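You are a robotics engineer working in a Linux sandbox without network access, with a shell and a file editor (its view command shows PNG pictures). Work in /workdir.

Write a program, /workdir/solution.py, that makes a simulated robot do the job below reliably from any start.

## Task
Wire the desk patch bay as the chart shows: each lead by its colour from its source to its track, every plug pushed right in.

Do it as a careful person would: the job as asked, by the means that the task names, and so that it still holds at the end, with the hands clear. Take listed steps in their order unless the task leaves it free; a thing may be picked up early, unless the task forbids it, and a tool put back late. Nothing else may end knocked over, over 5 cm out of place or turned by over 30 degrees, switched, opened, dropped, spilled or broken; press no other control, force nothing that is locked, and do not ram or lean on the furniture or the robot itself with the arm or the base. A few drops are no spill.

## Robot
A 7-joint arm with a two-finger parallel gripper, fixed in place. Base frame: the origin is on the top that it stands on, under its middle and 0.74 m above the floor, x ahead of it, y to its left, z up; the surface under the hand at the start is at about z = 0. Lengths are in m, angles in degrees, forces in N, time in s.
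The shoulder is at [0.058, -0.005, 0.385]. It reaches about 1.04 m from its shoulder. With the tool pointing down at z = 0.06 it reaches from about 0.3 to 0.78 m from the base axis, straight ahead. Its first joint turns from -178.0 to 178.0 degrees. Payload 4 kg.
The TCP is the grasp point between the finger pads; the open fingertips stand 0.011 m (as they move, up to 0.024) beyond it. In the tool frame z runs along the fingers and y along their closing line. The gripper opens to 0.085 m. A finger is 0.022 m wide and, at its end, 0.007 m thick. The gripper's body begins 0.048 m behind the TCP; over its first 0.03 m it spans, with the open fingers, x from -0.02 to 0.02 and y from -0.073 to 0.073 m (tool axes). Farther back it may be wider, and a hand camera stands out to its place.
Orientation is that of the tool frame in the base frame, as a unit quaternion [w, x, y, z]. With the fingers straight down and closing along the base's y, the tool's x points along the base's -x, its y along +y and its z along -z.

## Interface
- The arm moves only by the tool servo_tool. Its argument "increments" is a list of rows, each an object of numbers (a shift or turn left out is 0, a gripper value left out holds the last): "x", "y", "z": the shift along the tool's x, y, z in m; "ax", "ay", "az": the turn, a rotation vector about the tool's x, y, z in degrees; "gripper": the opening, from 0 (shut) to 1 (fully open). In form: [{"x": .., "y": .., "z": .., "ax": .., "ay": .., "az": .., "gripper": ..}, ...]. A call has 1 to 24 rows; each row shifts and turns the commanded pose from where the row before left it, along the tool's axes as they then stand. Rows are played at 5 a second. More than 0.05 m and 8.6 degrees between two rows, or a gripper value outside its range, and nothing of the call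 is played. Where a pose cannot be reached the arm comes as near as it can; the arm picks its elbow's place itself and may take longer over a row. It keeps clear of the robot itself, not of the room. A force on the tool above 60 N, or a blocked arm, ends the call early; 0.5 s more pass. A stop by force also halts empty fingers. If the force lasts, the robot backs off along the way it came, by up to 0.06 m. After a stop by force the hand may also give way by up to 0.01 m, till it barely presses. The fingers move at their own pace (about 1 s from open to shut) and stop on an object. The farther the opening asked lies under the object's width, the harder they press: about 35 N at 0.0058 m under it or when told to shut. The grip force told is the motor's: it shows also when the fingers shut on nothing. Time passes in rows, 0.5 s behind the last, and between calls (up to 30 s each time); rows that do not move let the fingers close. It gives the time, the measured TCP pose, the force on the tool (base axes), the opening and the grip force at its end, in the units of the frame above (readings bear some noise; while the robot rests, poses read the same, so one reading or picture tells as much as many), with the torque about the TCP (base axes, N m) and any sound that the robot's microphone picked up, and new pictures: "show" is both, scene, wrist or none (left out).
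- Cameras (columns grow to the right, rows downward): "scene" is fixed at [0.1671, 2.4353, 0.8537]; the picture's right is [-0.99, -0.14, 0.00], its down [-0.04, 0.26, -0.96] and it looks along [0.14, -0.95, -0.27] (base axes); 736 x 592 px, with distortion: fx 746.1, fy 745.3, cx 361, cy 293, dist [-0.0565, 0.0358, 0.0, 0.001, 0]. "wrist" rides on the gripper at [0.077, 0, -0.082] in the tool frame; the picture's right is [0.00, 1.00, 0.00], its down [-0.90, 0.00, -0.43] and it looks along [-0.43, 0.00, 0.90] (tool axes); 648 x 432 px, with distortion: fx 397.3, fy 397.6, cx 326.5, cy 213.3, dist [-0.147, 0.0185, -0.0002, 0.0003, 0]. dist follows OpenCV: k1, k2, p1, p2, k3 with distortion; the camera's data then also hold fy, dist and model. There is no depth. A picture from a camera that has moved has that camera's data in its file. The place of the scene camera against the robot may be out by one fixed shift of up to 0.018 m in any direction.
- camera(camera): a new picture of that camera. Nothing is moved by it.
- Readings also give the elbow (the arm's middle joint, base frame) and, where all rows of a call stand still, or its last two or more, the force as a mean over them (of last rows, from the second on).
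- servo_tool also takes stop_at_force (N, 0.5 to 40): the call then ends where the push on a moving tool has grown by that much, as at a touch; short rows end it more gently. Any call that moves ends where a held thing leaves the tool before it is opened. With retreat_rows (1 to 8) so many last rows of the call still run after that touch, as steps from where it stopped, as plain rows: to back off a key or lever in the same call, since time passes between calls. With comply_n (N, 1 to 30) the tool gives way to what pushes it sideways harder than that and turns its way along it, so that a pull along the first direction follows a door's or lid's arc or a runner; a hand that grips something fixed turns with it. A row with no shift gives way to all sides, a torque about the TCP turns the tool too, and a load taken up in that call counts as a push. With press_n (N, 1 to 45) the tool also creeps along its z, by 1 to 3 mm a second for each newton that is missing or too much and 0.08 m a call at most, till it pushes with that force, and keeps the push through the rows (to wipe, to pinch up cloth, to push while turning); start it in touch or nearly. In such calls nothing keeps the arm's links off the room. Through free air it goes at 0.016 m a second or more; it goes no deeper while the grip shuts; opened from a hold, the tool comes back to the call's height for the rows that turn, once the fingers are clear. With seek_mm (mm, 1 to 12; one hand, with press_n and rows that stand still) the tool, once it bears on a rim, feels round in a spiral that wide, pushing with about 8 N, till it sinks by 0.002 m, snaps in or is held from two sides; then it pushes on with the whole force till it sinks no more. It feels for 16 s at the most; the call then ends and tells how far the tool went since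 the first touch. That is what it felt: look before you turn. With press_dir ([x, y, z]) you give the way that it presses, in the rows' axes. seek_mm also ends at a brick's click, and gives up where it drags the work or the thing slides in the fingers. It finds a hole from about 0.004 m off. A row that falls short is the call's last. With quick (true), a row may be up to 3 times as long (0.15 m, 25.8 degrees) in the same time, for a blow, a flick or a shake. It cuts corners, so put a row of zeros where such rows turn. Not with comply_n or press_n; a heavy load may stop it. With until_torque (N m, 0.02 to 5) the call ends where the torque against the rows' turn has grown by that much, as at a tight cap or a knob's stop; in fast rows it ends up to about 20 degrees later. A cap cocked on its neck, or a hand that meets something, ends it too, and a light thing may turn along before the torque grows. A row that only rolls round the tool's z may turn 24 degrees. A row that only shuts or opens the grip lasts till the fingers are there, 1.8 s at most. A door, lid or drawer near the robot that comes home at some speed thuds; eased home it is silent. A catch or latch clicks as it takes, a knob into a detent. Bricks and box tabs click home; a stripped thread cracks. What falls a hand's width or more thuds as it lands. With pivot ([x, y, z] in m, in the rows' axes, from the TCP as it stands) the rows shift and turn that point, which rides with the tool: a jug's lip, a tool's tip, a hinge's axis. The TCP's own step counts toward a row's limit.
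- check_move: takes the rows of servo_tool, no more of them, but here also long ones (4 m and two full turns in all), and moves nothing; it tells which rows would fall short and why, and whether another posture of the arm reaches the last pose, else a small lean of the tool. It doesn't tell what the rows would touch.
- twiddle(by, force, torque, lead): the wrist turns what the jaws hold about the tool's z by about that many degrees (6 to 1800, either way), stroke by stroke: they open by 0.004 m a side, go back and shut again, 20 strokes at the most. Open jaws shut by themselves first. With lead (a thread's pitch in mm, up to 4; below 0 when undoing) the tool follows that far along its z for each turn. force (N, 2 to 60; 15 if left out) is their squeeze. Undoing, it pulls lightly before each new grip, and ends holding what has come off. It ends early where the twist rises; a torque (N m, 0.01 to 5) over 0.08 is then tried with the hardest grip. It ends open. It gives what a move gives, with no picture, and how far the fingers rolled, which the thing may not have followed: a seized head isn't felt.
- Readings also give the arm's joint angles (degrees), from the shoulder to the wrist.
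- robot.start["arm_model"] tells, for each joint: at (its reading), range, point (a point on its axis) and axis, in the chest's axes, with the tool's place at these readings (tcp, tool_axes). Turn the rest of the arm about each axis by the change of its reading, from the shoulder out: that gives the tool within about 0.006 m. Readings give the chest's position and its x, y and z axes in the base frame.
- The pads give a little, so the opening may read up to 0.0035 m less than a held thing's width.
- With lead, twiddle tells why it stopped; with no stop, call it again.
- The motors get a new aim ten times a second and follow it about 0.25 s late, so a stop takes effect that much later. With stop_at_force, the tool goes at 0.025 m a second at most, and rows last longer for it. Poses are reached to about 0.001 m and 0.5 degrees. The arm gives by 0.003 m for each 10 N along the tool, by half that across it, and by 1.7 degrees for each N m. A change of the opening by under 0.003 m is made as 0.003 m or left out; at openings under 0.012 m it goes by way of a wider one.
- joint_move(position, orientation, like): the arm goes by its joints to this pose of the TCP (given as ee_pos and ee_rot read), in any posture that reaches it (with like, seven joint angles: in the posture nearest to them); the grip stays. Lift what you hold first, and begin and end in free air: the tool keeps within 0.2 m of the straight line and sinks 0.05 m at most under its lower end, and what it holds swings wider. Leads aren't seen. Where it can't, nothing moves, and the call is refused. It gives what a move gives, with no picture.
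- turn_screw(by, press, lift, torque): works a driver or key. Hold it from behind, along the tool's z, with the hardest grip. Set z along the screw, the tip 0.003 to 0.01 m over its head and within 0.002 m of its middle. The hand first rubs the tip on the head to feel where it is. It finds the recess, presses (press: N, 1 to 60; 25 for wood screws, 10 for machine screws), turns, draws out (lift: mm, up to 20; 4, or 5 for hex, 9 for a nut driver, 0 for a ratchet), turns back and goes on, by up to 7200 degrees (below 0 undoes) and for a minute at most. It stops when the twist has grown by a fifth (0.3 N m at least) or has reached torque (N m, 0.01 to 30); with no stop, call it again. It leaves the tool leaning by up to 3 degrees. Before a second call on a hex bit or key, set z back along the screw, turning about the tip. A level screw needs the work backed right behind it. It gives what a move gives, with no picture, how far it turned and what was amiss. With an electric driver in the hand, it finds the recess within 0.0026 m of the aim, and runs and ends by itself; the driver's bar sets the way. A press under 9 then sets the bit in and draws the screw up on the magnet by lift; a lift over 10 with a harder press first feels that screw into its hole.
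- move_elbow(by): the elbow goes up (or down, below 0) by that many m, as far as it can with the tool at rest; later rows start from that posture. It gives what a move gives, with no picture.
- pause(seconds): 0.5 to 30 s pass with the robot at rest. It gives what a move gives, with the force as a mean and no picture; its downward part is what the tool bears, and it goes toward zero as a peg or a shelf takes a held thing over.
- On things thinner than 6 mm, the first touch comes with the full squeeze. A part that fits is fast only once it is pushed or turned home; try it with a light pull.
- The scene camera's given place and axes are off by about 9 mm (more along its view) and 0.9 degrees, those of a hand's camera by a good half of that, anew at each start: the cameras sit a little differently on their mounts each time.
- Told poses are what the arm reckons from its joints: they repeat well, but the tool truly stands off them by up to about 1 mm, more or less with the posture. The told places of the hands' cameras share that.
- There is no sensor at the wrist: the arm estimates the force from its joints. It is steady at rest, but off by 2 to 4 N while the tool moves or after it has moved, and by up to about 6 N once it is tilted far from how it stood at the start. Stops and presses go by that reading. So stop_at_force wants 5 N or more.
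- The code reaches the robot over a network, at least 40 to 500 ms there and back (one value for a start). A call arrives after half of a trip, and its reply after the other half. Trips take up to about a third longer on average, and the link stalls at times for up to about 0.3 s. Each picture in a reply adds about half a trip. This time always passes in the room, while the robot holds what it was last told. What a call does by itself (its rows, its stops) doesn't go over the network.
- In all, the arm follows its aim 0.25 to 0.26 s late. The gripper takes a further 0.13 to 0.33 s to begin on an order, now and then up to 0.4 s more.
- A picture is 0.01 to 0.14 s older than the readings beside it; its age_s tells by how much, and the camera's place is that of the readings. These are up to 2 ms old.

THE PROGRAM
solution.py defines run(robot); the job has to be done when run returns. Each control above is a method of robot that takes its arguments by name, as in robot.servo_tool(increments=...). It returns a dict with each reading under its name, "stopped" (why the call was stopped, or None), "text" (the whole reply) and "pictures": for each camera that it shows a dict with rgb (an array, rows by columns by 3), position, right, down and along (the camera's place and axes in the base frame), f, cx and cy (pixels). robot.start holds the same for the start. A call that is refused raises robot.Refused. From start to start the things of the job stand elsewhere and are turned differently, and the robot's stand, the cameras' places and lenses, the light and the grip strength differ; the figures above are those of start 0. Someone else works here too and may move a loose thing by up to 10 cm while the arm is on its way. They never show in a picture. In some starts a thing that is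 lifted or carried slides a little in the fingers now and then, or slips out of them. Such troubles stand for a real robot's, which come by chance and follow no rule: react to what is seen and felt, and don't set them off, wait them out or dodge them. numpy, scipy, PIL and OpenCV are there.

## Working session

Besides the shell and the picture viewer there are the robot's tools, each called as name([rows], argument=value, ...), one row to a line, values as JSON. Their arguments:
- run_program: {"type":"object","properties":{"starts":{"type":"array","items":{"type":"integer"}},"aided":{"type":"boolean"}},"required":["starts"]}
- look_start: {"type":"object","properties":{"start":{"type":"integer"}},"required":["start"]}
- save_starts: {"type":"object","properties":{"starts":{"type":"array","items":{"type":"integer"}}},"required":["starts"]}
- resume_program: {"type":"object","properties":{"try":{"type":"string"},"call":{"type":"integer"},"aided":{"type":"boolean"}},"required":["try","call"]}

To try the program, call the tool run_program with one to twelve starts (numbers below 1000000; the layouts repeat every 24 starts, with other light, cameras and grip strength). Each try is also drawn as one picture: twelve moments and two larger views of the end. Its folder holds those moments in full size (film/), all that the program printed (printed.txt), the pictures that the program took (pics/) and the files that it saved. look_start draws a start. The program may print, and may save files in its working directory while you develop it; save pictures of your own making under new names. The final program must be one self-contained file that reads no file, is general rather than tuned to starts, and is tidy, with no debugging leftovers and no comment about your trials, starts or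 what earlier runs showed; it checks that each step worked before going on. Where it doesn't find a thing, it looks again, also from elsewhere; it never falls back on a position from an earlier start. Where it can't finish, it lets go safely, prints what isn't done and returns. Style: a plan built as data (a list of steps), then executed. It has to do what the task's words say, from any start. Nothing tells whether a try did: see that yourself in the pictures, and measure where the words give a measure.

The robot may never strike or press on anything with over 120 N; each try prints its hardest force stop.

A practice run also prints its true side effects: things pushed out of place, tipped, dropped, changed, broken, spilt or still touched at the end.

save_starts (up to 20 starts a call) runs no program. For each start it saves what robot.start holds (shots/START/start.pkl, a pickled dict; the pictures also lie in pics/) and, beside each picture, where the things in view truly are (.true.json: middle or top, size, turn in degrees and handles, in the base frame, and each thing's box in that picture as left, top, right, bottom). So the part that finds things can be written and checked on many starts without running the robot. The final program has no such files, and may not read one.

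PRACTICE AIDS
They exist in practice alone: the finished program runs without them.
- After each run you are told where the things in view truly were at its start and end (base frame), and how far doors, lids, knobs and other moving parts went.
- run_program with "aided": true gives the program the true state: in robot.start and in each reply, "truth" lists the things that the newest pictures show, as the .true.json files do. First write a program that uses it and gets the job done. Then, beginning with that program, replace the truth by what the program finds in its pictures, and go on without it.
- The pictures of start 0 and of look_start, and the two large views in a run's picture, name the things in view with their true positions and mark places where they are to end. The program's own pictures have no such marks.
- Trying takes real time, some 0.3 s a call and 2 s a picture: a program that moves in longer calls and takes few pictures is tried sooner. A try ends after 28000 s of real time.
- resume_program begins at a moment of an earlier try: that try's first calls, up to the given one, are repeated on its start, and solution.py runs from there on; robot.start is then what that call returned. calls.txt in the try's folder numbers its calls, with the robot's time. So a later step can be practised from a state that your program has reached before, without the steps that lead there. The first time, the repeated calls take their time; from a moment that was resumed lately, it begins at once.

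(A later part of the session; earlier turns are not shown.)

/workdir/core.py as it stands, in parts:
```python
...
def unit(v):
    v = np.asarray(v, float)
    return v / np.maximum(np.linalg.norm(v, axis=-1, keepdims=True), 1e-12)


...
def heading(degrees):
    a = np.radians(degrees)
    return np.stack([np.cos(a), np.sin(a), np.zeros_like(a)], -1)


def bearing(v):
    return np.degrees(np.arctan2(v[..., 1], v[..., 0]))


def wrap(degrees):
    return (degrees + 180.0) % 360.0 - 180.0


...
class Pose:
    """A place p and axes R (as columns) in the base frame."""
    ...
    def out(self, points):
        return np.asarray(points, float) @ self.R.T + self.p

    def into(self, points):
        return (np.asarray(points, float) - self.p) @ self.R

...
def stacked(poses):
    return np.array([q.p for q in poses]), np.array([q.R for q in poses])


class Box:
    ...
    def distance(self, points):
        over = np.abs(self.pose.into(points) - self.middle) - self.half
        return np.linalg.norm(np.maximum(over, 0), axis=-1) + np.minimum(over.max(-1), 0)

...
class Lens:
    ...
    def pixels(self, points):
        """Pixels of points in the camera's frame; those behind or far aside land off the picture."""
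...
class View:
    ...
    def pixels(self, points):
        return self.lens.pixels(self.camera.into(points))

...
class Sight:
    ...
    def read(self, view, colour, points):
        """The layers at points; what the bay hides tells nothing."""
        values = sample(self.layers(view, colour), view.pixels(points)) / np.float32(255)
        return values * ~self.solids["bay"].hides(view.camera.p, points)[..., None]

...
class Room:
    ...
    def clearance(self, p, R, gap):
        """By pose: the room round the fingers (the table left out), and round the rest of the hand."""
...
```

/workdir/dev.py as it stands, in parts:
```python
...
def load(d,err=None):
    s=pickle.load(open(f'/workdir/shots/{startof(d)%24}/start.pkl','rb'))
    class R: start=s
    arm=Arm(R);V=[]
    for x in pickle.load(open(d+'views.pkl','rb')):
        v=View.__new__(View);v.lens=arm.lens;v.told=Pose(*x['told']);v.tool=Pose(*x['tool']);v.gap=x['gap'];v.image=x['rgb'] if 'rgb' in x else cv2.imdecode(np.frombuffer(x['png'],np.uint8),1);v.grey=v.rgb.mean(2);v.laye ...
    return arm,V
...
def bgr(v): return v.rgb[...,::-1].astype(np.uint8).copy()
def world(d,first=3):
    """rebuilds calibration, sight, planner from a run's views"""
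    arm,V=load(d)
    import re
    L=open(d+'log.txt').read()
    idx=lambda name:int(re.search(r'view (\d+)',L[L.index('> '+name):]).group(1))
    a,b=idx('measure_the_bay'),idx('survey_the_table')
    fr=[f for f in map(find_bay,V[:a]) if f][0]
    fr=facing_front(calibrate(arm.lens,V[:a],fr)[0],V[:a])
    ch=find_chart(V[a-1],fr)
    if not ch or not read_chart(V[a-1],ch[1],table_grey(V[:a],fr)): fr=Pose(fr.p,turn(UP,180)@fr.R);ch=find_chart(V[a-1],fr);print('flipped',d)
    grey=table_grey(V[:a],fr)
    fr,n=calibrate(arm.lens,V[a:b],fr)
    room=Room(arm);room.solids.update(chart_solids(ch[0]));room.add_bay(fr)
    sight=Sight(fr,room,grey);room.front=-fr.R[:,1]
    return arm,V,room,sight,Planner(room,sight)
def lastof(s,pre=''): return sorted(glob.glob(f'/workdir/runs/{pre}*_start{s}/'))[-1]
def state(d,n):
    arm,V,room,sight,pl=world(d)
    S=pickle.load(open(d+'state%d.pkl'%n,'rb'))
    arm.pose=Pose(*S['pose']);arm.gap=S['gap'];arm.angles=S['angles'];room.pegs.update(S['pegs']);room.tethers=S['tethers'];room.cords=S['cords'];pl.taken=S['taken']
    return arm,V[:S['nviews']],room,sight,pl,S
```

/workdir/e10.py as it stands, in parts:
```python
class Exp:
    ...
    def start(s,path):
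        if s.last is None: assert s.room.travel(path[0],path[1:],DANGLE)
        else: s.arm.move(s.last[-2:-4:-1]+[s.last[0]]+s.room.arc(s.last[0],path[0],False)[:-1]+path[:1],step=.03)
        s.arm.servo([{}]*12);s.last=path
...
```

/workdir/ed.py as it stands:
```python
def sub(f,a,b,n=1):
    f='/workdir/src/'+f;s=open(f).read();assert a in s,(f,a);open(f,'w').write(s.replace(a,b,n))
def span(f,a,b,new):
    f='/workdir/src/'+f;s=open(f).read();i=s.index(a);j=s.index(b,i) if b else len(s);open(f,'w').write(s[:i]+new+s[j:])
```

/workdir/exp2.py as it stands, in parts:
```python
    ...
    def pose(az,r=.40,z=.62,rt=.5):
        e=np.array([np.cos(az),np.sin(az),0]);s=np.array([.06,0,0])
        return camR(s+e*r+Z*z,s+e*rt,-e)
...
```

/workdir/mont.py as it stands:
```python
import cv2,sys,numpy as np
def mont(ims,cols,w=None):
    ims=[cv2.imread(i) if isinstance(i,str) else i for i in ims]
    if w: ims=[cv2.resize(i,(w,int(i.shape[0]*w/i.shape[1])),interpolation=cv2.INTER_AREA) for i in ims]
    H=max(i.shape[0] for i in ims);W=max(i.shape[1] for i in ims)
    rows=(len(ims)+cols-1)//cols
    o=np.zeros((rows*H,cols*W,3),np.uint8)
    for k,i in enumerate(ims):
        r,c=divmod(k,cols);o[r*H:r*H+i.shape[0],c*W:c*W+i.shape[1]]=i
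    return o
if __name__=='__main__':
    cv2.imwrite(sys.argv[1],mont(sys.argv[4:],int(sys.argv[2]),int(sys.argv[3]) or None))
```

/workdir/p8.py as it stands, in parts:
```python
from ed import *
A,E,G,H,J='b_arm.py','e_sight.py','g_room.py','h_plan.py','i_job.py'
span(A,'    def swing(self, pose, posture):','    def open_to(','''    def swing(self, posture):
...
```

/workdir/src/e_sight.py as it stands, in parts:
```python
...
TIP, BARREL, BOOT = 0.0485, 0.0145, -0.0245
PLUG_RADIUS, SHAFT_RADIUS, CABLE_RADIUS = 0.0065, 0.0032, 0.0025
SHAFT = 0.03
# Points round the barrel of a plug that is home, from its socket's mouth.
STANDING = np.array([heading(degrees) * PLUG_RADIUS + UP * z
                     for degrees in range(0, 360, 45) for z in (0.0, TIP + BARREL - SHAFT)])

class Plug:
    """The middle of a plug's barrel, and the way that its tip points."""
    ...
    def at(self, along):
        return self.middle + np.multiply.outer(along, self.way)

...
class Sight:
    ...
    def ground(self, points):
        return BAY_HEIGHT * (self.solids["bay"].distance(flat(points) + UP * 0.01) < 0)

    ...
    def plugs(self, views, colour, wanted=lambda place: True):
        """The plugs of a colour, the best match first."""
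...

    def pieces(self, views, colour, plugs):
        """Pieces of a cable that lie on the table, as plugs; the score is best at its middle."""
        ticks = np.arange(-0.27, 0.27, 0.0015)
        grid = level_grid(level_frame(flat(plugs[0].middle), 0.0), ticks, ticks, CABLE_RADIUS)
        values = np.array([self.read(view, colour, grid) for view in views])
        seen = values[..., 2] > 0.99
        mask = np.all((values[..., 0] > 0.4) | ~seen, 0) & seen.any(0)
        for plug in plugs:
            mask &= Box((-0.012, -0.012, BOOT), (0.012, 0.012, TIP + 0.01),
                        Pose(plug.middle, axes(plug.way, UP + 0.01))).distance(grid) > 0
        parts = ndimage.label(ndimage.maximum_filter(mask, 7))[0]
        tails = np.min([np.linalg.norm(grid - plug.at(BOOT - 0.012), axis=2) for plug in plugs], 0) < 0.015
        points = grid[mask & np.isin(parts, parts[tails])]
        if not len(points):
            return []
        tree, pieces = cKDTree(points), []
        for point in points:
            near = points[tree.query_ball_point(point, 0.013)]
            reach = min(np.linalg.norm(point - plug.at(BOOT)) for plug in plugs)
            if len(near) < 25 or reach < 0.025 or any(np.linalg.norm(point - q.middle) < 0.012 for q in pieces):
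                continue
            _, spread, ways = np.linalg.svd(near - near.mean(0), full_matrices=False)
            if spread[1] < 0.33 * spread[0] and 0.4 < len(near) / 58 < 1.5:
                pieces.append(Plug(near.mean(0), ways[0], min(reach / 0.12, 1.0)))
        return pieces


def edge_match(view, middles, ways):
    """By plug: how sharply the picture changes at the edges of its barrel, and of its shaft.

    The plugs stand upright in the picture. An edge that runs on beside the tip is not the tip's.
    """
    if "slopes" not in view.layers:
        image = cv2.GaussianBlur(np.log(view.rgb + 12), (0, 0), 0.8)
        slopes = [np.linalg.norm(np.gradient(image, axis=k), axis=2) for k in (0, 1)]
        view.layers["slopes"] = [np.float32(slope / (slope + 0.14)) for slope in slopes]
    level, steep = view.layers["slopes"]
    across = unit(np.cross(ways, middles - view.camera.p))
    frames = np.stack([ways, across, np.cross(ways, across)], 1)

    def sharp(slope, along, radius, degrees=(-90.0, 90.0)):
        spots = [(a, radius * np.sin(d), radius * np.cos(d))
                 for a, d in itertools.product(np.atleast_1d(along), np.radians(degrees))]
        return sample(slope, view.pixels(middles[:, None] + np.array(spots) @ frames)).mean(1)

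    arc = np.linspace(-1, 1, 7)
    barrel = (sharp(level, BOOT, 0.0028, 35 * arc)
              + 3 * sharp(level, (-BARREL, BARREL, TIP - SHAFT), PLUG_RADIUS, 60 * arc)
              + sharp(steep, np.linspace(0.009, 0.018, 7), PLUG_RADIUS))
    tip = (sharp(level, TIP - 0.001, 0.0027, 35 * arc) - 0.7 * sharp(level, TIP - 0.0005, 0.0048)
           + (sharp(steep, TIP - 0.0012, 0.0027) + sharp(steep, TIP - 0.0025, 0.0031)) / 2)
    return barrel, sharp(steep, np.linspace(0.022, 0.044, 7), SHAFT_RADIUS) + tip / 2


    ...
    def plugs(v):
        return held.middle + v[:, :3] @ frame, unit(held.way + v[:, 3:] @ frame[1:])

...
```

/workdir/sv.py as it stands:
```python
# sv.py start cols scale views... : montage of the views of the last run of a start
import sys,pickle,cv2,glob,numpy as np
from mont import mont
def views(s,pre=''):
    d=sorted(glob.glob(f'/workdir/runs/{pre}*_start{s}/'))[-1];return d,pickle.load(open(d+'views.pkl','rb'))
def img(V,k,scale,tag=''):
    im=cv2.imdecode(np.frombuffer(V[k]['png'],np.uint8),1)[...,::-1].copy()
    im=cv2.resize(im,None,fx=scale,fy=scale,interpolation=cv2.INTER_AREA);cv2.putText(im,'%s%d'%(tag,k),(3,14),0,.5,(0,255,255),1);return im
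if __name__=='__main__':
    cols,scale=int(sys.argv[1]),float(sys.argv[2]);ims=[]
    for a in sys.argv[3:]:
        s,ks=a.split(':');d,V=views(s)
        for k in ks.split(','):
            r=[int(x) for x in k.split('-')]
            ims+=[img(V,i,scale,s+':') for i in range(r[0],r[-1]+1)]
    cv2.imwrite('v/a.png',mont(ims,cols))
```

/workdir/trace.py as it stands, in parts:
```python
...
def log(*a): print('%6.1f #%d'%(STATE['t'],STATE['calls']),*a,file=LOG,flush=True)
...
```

View /workdir/v/a.png

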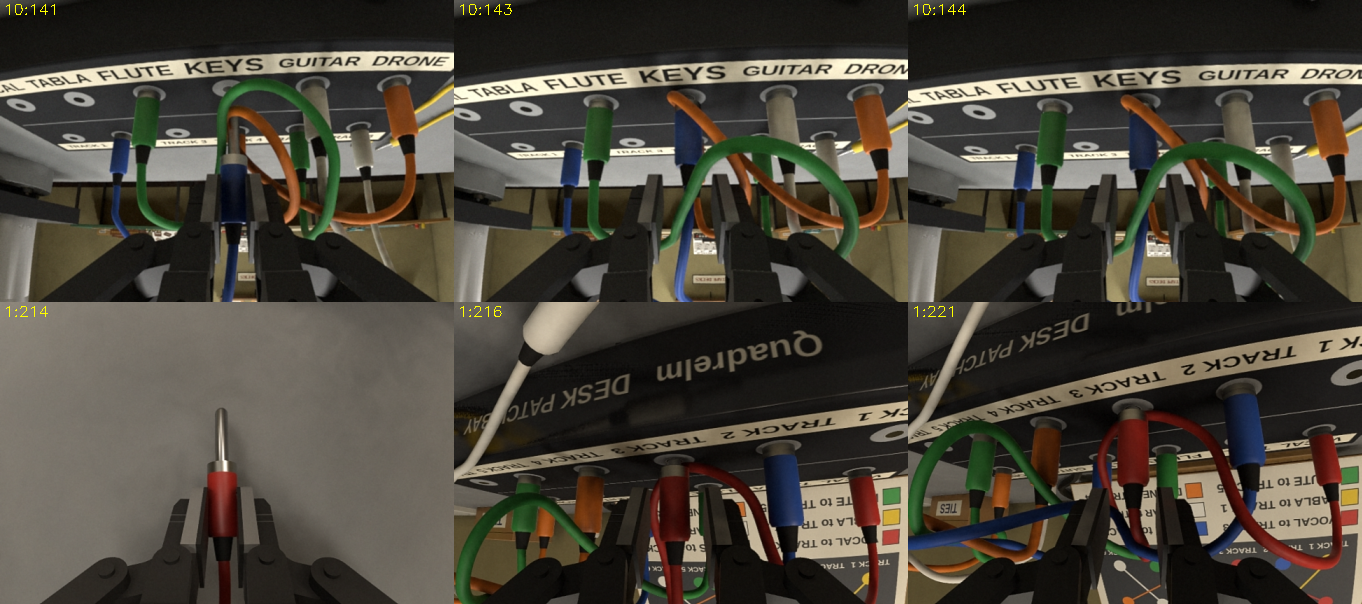

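```bash
cd /workdir; mkdir -p old; mv runs/036_start10 old/; python3 sv.py 4 0.5 7:113-116 2:128-131 10:56-59 1:242-245
```

```text
(no output)
```

View /workdir/v/a.png

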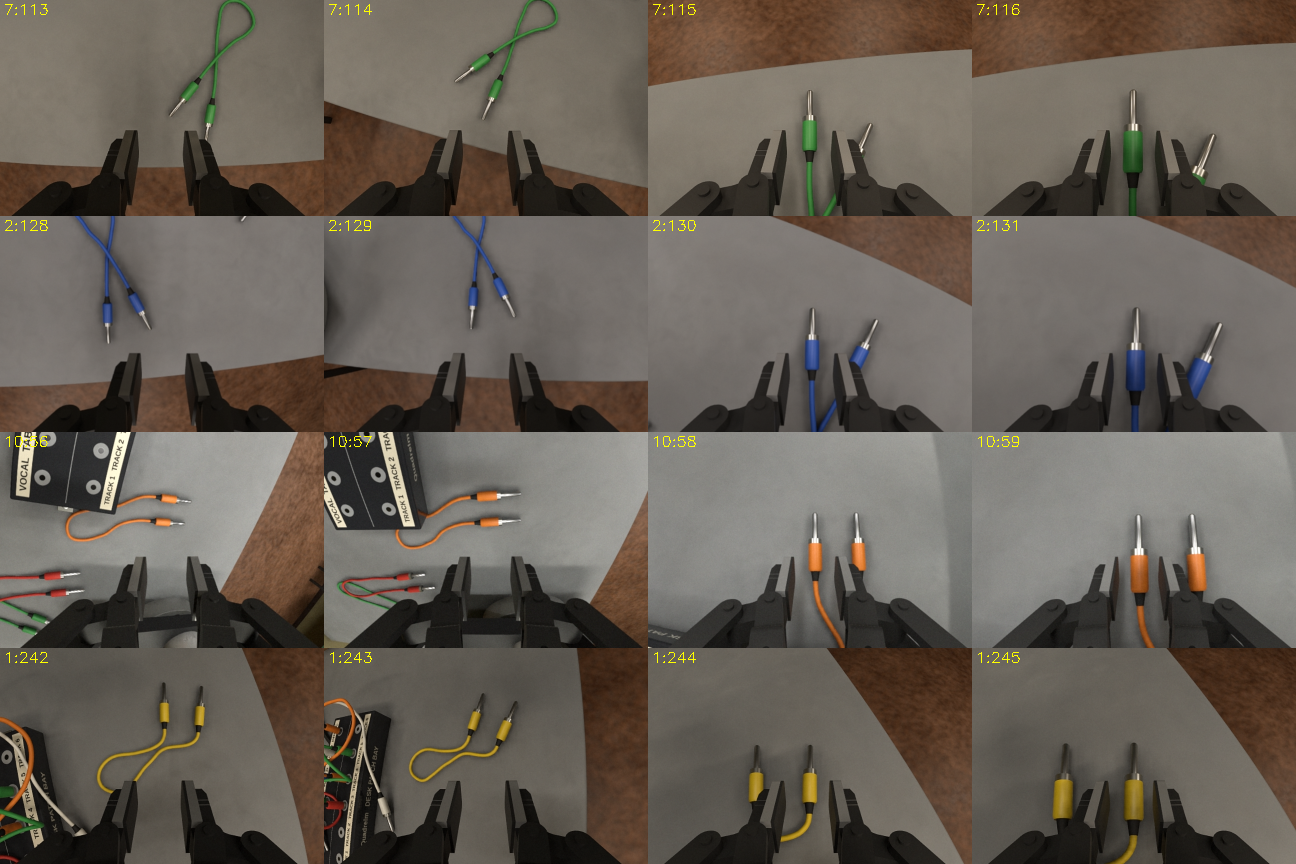

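```bash
cd /workdir; cat > rs4.py <<'E'
from dev import *
import re,sys
for d in sorted(glob.glob('runs/%s_start*/log.txt'%sys.argv[1])):
    L=open(d).read().split('\n');how=None;infetch=False;out=[]
    for l in L:
        if '> fetch' in l: infetch=True;how=None
        m=re.search(r'> take (\w+) Grip\((\w*) a(\d+f?)',l)
        if m and infetch: how=(m[1],m[2][:1]+m[3])
        if '!' in l: how=None;infetch=False
        m=re.search(r'found (\w+) \((\S+) (\S+) (\S+) h(\d+)\) \((\S+) (\S+) (\S+) h(\d+)\)',l)
        if m and how and how[0]==m[1]:
            a,b=np.array([float(m[2]),float(m[3]),0]),np.array([float(m[6]),float(m[7]),0]);ha,hb=float(m[5]),float(m[9]);w=unit(heading(ha)+heading(hb))
            lat=np.cross(w,b-a)[2];out.append('%s %s sep%d div%d al%d'%(m[1][:2],how[1],abs(lat)*1000,wrap(hb-ha)*np.sign(lat),abs((b-a)@w)*1000));how=None;infetch=False
    print(d[9:16],' | '.join(out))
E
python3 rs4.py 035
```

```text
start0/ ye 75f sep61 div6 al39 | ye 90 sep60 div3 al35 | re 120 sep42 div-5 al16 | gr c45 sep60 div8 al0 | or 105 sep32 div-9 al10
start1/ wh c30 sep67 div36 al12 | wh 45 sep22 div-5 al30 | bl c45 sep15 div-10 al17 | bl 60 sep54 div-2 al35 | ye 120 sep66 div15 al42 | ye 60 sep52 div6 al3
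start10 wh c60 sep50 div0 al2 | bl c60 sep47 div0 al3 | ye 105f sep55 div1 al18
start2/ wh c60 sep35 div36 al3 | or 60f sep42 div-9 al18 | bl c45 sep42 div30 al4 | re 60f sep70 div33 al1 | re 105 sep70 div31 al4 | ye 75f sep55 div1 al13
start7/ re 75 sep51 div-1 al16 | gr c45 sep42 div30 al18 | or 120 sep33 div-8 al9
start8/ re 105f sep40 div-4 al15 | gr c45 sep76 div15 al11 | gr 60f sep18 div-37 al19 | gr 105 sep49 div-19 al20
```

```bash
cd /workdir; cp -r src src_v5; cat > p11.py <<'E'
from ed import *
span('e_sight.py','    def pieces(self','def edge_match','''    def strand(self, views, colour, plug):
        """Pieces of the cable that leaves a plug, as plugs that point toward it; see ALONG_CABLE.

        The score is the number of views that show the piece, less those that speak against it.
        """
        def agreement(points):
            return sum(self.read(view, colour, points) @ (2.0, 0.0, -1.0) for view in views)

        paths, totals = plug.at(BOOT + np.array([[0.01, 0.0]])), np.zeros(1)
        for _ in ALONG_CABLE:
            parents = np.arange(4000) % len(paths)
            ends, ways = paths[parents, -1], unit(paths[parents, -1] - paths[parents, -2])
            bends = self.random.normal(0, 0.28, ends.shape) * self.random.random((len(ends), 1)) ** 0.5
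            points = ends + unit(ways + bends) * 0.01
            points[:, 2] = np.maximum(points[:, 2], self.ground(points) + CABLE_RADIUS)
            totals = (totals[parents] + (agreement(points) + agreement((points + ends) / 2)) / (2 * len(views))
                      - 0.5 * np.sum((unit(points - ends) - ways) ** 2, 1) - points[:, 2])
            best = np.argsort(-totals)[:150]
            paths, totals = np.concatenate([paths[parents[best]], points[best, None]], 1), totals[best]
        points = ndimage.gaussian_filter1d(paths[0], 0.7, axis=0, mode="nearest")
        return [Plug(*piece) for piece in zip(points[2:], -np.gradient(points, axis=0)[2:], agreement(points[2:]))]


''')
sub('e_sight.py','SHAFT = 0.03\n','SHAFT = 0.03\n# How far from a plug\'s middle the pieces of its cable are.\nALONG_CABLE = np.arange(1, 24) * 0.01 - BOOT\n')
E
cat ed.py; python3 p11.py; ./build.sh; cat > t38.py <<'E'
from dev import *
import sys,re
ims=[]
for a in sys.argv[1:]:
    s,c,k0,k1=a.split(':');d=lastof(s,'035');arm,V,room,sight,pl=world(d);vs=V[int(k0):int(k1)+1]
    P=sight.plugs(vs,c);out=[bgr(v) for v in vs[:2]];print(a)
    for p,col in zip(P,((255,0,255),(255,255,0))):
        t=time.time();S=sight.strand(vs,c,p)
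        turns=[wrap(bearing(b.way)-bearing(a.way)) for a,b in zip(S,S[1:])]
        print('  %.1fs'%(time.time()-t),'turn %d'%sum(turns[7:]),'z',*[int(q.middle[2]*1000) for q in S],'| sc',''.join(str(int(np.clip(q.score+.5,0,9))) for q in S))
        for v,im in zip(vs,out):
            for q in [p]+S: cv2.circle(im,tuple(np.int32(v.pixels(q.middle))),3,col,-1)
    ims+=[cv2.resize(im,None,fx=.55,fy=.55,interpolation=cv2.INTER_AREA) for im in out]
cv2.imwrite('v/a.png',mont(ims,4))
E
grep -n "found" -B7 runs/035_start2/log.txt | grep -A8 -B8 "r82 \|r132 " | grep "view\|found" | cut -c1-90; grep "found" -B7 runs/035_start7/log.txt | grep -B8 "r159 \|r172 D319 *$" | grep "view\|found" | cut -c1-90 | head -12
```

```text
def sub(f,a,b,n=1):
    f='/workdir/src/'+f;s=open(f).read();assert a in s,(f,a);open(f,'w').write(s.replace(a,b,n))
def span(f,a,b,new):
    f='/workdir/src/'+f;s=open(f).read();i=s.index(a);j=s.index(b,i) if b else len(s);open(f,'w').write(s[:i]+new+s[j:])
387-1146.9 #690 view 140 [ 0.65 -0.01  0.4 ]
388-1150.4 #693 view 141 [ 0.65 -0.2   0.4 ]
390-1156.1 #696 view 142 [ 0.52 -0.37  0.32]
392-1160.6 #699 view 143 [ 0.51 -0.05  0.32]
394:1160.6 #699 found blue (0.024 -0.099 0.031 h166) r82 D234
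404-1184.0 #714 view 146 [ 0.5  -0.17  0.32]
406-1187.8 #717 view 147 [0.48 0.01 0.32]
537-1582.0 #929 view 188 [ 0.59 -0.27  0.4 ]
538-1586.4 #932 view 189 [ 0.39 -0.27  0.4 ]
540-1591.3 #935 view 190 [ 0.35 -0.24  0.32]
542-1595.0 #938 view 191 [ 0.43 -0.09  0.32]
544:1595.0 #938 found red (0.122 -0.095 0.050 h237) r127 D270 (0.130 -0.100 0.014 h242) r1
553-1615.3 #949 view 193 [0.36 0.19 0.29]
555-1619.8 #952 view 194 [0.53 0.01 0.32]
 681.7 #417 view 86 [0.29 0.32 0.4 ]
 686.6 #421 view 87 [0.46 0.41 0.4 ]
 691.6 #424 view 88 [0.3  0.45 0.32]
 696.0 #427 view 89 [0.33 0.22 0.31]
 696.0 #427 found blue (0.155 -0.080 0.007 h356) r172 D319
 705.1 #434 view 90 [0.32 0.23 0.35]
 708.7 #437 view 91 [0.45 0.22 0.27]
 708.7 #437 found blue (0.155 -0.080 0.008 h357) r172 D319
 768.2 #483 view 101 [0.41 0.19 0.37]
 772.6 #486 view 102 [0.49 0.31 0.34]
 772.6 #486 found blue (0.156 -0.080 0.007 h356) r172 D319
1753.5 #983 view 201 [0.62 0.13 0.4 ]
```

```bash
cd /workdir; python3 t38.py 7:green:113:114 10:orange:56:57 1:yellow:242:243 2:blue:141:143 2:red:189:191 7:blue:87:89 7:white:202:204 2:blue:128:129 | cut -c1-170
```

```text
7:green:113:114
  0.1s turn 229 z 7 7 6 6 5 4 4 3 3 2 2 2 2 2 2 2 2 2 2 4 4 4 3 | sc 22222222222222222022222
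  0.1s turn -198 z 6 6 5 4 3 2 2 2 2 2 2 2 2 2 2 2 2 2 2 2 2 2 3 | sc 22222222222222212222222
10:orange:56:57
  0.1s turn 175 z 6 6 5 4 3 2 2 2 2 2 2 2 2 2 2 2 2 2 2 2 2 2 2 | sc 22222211000111222222222
  0.1s turn -171 z 6 5 5 4 4 3 2 2 2 2 2 2 2 2 2 2 2 3 6 12 18 24 30 | sc 22222222222222222222111
1:yellow:242:243
  0.1s turn 189 z 6 5 5 4 3 2 2 2 2 2 2 2 2 2 2 2 2 2 5 9 14 20 24 | sc 22222222222222222111111
  0.1s turn -149 z 7 7 7 6 5 3 2 2 2 2 2 2 2 2 2 2 2 2 2 2 2 2 2 | sc 22222222222211111222222
2:blue:141:143
  0.1s turn -177 z 52 59 66 73 80 88 95 103 111 119 128 137 146 156 166 174 181 185 187 190 191 193 195 | sc 33333333322211111100000
2:red:189:191
  0.2s turn 28 z 24 15 7 3 2 2 2 2 2 2 2 2 2 4 6 7 5 3 2 2 2 2 2 | sc 22221000000000012000000
  0.1s turn 26 z 2 2 2 2 2 2 2 2 2 2 2 2 2 2 2 2 2 2 2 2 2 2 2 | sc 20000100000000000000000
7:blue:87:89
  0.1s turn 7 z 8 8 8 9 9 11 12 15 18 20 22 25 28 33 41 49 58 67 76 85 94 104 111 | sc 33333333333333211111111
  0.1s turn -135 z 48 44 39 32 25 17 10 4 2 2 2 2 2 2 2 2 2 2 2 2 2 2 2 | sc 11111111100000000000000
7:white:202:204
  0.1s turn 20 z 56 63 70 76 82 88 94 101 108 116 124 131 135 138 137 133 126 118 111 104 97 89 83 | sc 13322222223322222222233
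2:blue:128:129
  0.1s turn 86 z 17 18 18 19 18 17 14 11 8 5 3 2 2 2 2 2 2 2 2 2 2 2 2 | sc 22222222222100000000000
  0.1s turn -6 z 14 15 15 15 14 13 11 9 6 4 3 2 2 2 2 2 2 2 2 2 2 2 2 | sc 22222222222210000000000
```

View /workdir/v/a.png

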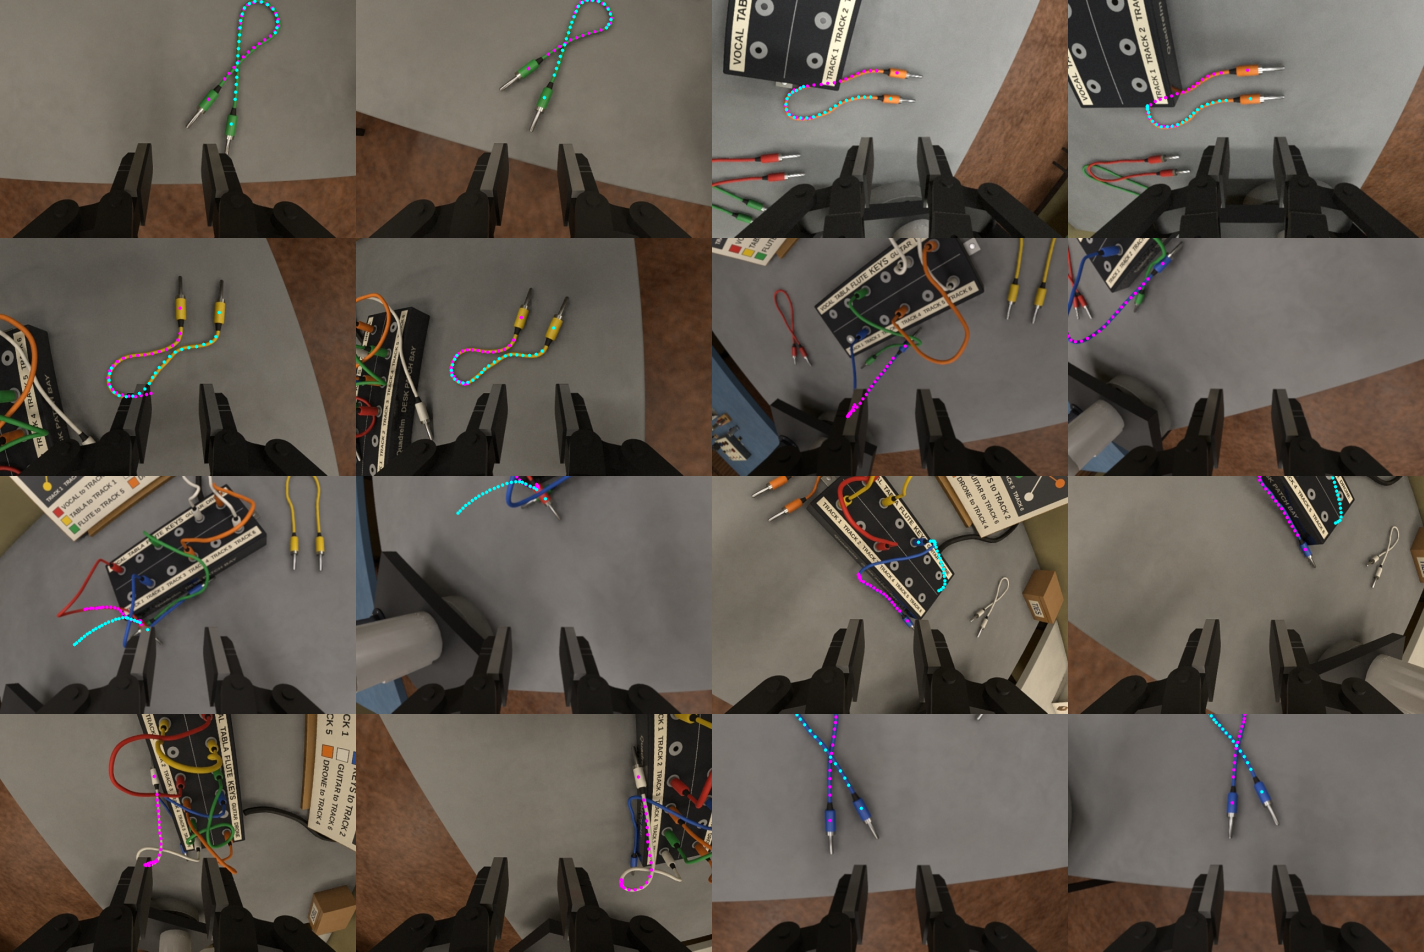

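```bash
cd /workdir; grep -B7 "arm was blocked.*\[" runs/035_start2/log.txt | cut -c1-190 | head -18; for s in 1 2 10 0 7; do grep -B3 "! .* not where it was" runs/035_start$s/log.txt | grep "take\|view\|!" | head -3 | cut -c1-170; done; cat > t39.py <<'E'
from dev import *
import re,sys
ims=[]
for s in sys.argv[1:]:
    d=lastof(s,'035');arm,V=load(d);L=open(d+'log.txt').read()
    for m in list(re.finditer(r'! \w+ the white lead is not where it was',L))[:2]:
        k=int(re.findall(r'view (\d+)',L[:m.start()])[-1]);t=re.findall(r'> take \w+ Grip\((\w*) a(\S+) .*?Plug\(\[(.*?)\] \[(.*?)\]',L[:m.start()])[-1]
        p=Plug(np.array(t[2].split(),float),np.array(t[3].split(),float));im=bgr(V[k])
        for a in (-.012,0,.012): cv2.circle(im,tuple(np.int32(V[k].pixels(p.at(a)))),4,(255,0,255),-1)
        im=cv2.resize(im,None,fx=.5,fy=.5,interpolation=cv2.INTER_AREA);cv2.putText(im,'%s:%d %s%s'%(s,k,t[0],t[1]),(3,14),0,.5,(0,255,255),1);ims.append(im)
cv2.imwrite('v/a.png',mont(ims,4))
E
python3 t39.py 1 2 10 0 7 8
```

```text
2295.6 #1318 view 272 [ 0.41 -0.25  0.15]
2295.6 #1318 checked Plug([ 0.4151 -0.256   0.0067] [ 0.37 -0.93 -0.01] 0.93) err [ 0.6 -0.1 -0.4] tilt 89/83
2302.0 #1323 view 273 [ 0.41 -0.23  0.18]
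2302.0 #1323 in hand Plug([-0.0034  0.0004  0.0248] [ 0.59 -0.01  0.81] 3.98) 0.0127 err [ 0.7  0.7 -1.2] tilt 78/77
2312.6 #1326 > insert [1, 1] [-0.7   -0.715  0.   ] 
2313.6 #1327 view 274 [0.58 0.08 0.15]
2313.6 #1327 in hand Plug([-0.0043  0.0014  0.0245] [0.59 0.   0.81] 3.38) 0.0127 err [-0.4 -1.6  0.2] tilt 1/3
2315.3 #1328 STOP stopped in row 2: the arm was blocked; the commanded pose is now the m [0.505, -0.0042, 0.1271] [4.7, -6.9, -0.7]
--
2377.8 #1351 joint_move [-2.4, 40.2, 84.9, 72.9, -40.6, 99.9, 1.0]
2384.7 #1355 view 277 [ 0.41 -0.25  0.2 ]
2384.7 #1355 checked Plug([ 0.4059 -0.2516  0.0134] [ 0.37 -0.9  -0.23] 0.90) err [ 0.4 -0.4  0.7] tilt 76/77
2387.2 #1357 view 278 [ 0.41 -0.26  0.15]
2387.2 #1357 checked Plug([ 0.4057 -0.2518  0.0066] [ 0.39 -0.92 -0.01] 0.93) err [ 0.3 -0.9 -3.5] tilt 89/77
2393.5 #1362 view 279 [ 0.41 -0.24  0.18]
2393.5 #1362 in hand Plug([0.0006 0.0005 0.0212] [ 0.48 -0.    0.88] 3.92) 0.0139 err [-0.1  0.2 -0.6] tilt 65/64
2404.6 #1366 STOP stopped in row 4: the arm was blocked; the commanded pose is now the m [0.5195, -0.0205, 0.149] [3.8, -7.5, -2.5]
 214.1 #136 view 30 [ 0.45 -0.29  0.16]
 217.3 #138 view 31 [ 0.45 -0.3   0.1 ]
 217.3 #138 ! checked the white lead is not where it was
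 111.0 #73 view 20 [ 0.65 -0.38  0.14]
 113.6 #75 view 21 [ 0.65 -0.38  0.08]
 113.6 #75 ! checked the white lead is not where it was
 121.3 #80 view 20 [0.77 0.04 0.13]
 123.7 #82 view 21 [0.77 0.06 0.08]
 123.7 #82 ! checked the white lead is not where it was
2509.7 #1450 view 287 [ 0.2  -0.36  0.19]
2512.0 #1452 view 288 [ 0.2  -0.36  0.13]
2512.0 #1452 ! checked the white lead is not where it was
1477.7 #859 view 179 [ 0.27 -0.14  0.2 ]
1480.2 #861 view 180 [ 0.26 -0.14  0.15]
1480.2 #861 ! checked the white lead is not where it was
```

View /workdir/v/a.png

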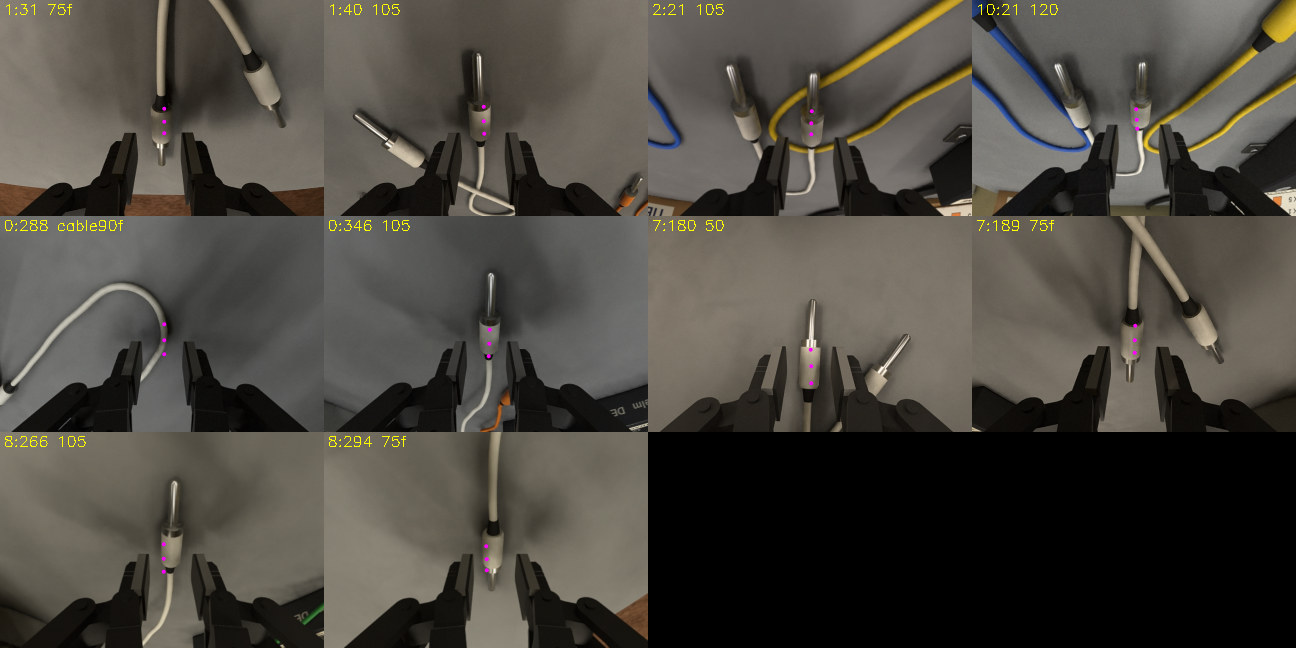

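```bash
cd /workdir; cat > t40.py <<'E'
from dev import *
d=lastof(2,'035')
for n in (1328,1366):
    arm,V,room,sight,pl,S=state(d,n);J=arm.joints;q=S['angles'];print(q)
    spins = Rotation.from_rotvec(J.axes * (q - J.at)[:, None], degrees=True).as_matrix()
    links = list(itertools.accumulate([Pose(p - s @ p, s) for p, s in zip(J.points, spins)], Pose.__matmul__))
    pts=[l.out(p) for l,p in zip(links,J.points)];m=lambda p:np.round(pl.bay.into(p)*[pl.side,1,1]+[0,0,.045],3)
    print('elbow',m(pts[3]),'wrist',m(pts[5]),'tcp',m(arm.pose.p))
    line=np.linspace(pts[3],pts[5],12)
    for k,b in room.solids.items(): print(k,np.round(b.distance(line).min(),3),end=' ')
    print(room.clearance(*stacked([arm.pose]),.013))
print({k:(m(b.pose.out(b.middle)),b.half) for k,b in room.solids.items() if k not in('bay','plate','column')})
E
python3 t40.py; grep -n "def chart_solids" -A12 src/*.py | cut -c1-170
```

```text
[18.  59.7  8.  76.1 15.6 75.6 26.8]
elbow [0.207 0.057 0.596] wrist [0.074 0.233 0.372] tcp [0.06  0.045 0.126]
plate 0.553 column 0.339 chart 0.172 easel 0.343 bay 0.366 wall 0.187 back 0.271 [array([0.0544]), array([0.0814])]
[ 6.3 45.6 -1.9 93.3 20.8 53.5 29.1]
elbow [ 0.186 -0.034  0.679] wrist [0.069 0.136 0.442] tcp [0.038 0.043 0.148]
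plate 0.559 column 0.342 chart 0.291 easel 0.416 bay 0.403 wall 0.284 back 0.366 [array([0.0752]), array([0.1083])]
{'chart': (array([0.028, 0.307, 0.135]), array([0.21  , 0.155 , 0.0115])), 'easel': (array([0.028, 0.304, 0.014]), array([0.16  , 0.1125, 0.015 ])), 'wall': (array([0.   , 0.71 , 0.545]), array([2.  , 0.29, 1.5 ])), 'back': (array([ 0.   ,  0.64 , -0.425]), array([2.  , 0.36, 0.53]))}
src/d_chart.py:56:def chart_solids(frame):
src/d_chart.py-57-    return {"chart": Box((-0.21, -0.19, -0.02), (0.21, 0.12, 0.003), frame @ CHART_LEAN),
src/d_chart.py-58-            "easel": Box((-0.16, -0.125, 0.0), (0.16, 0.1, 0.03), frame)}
```

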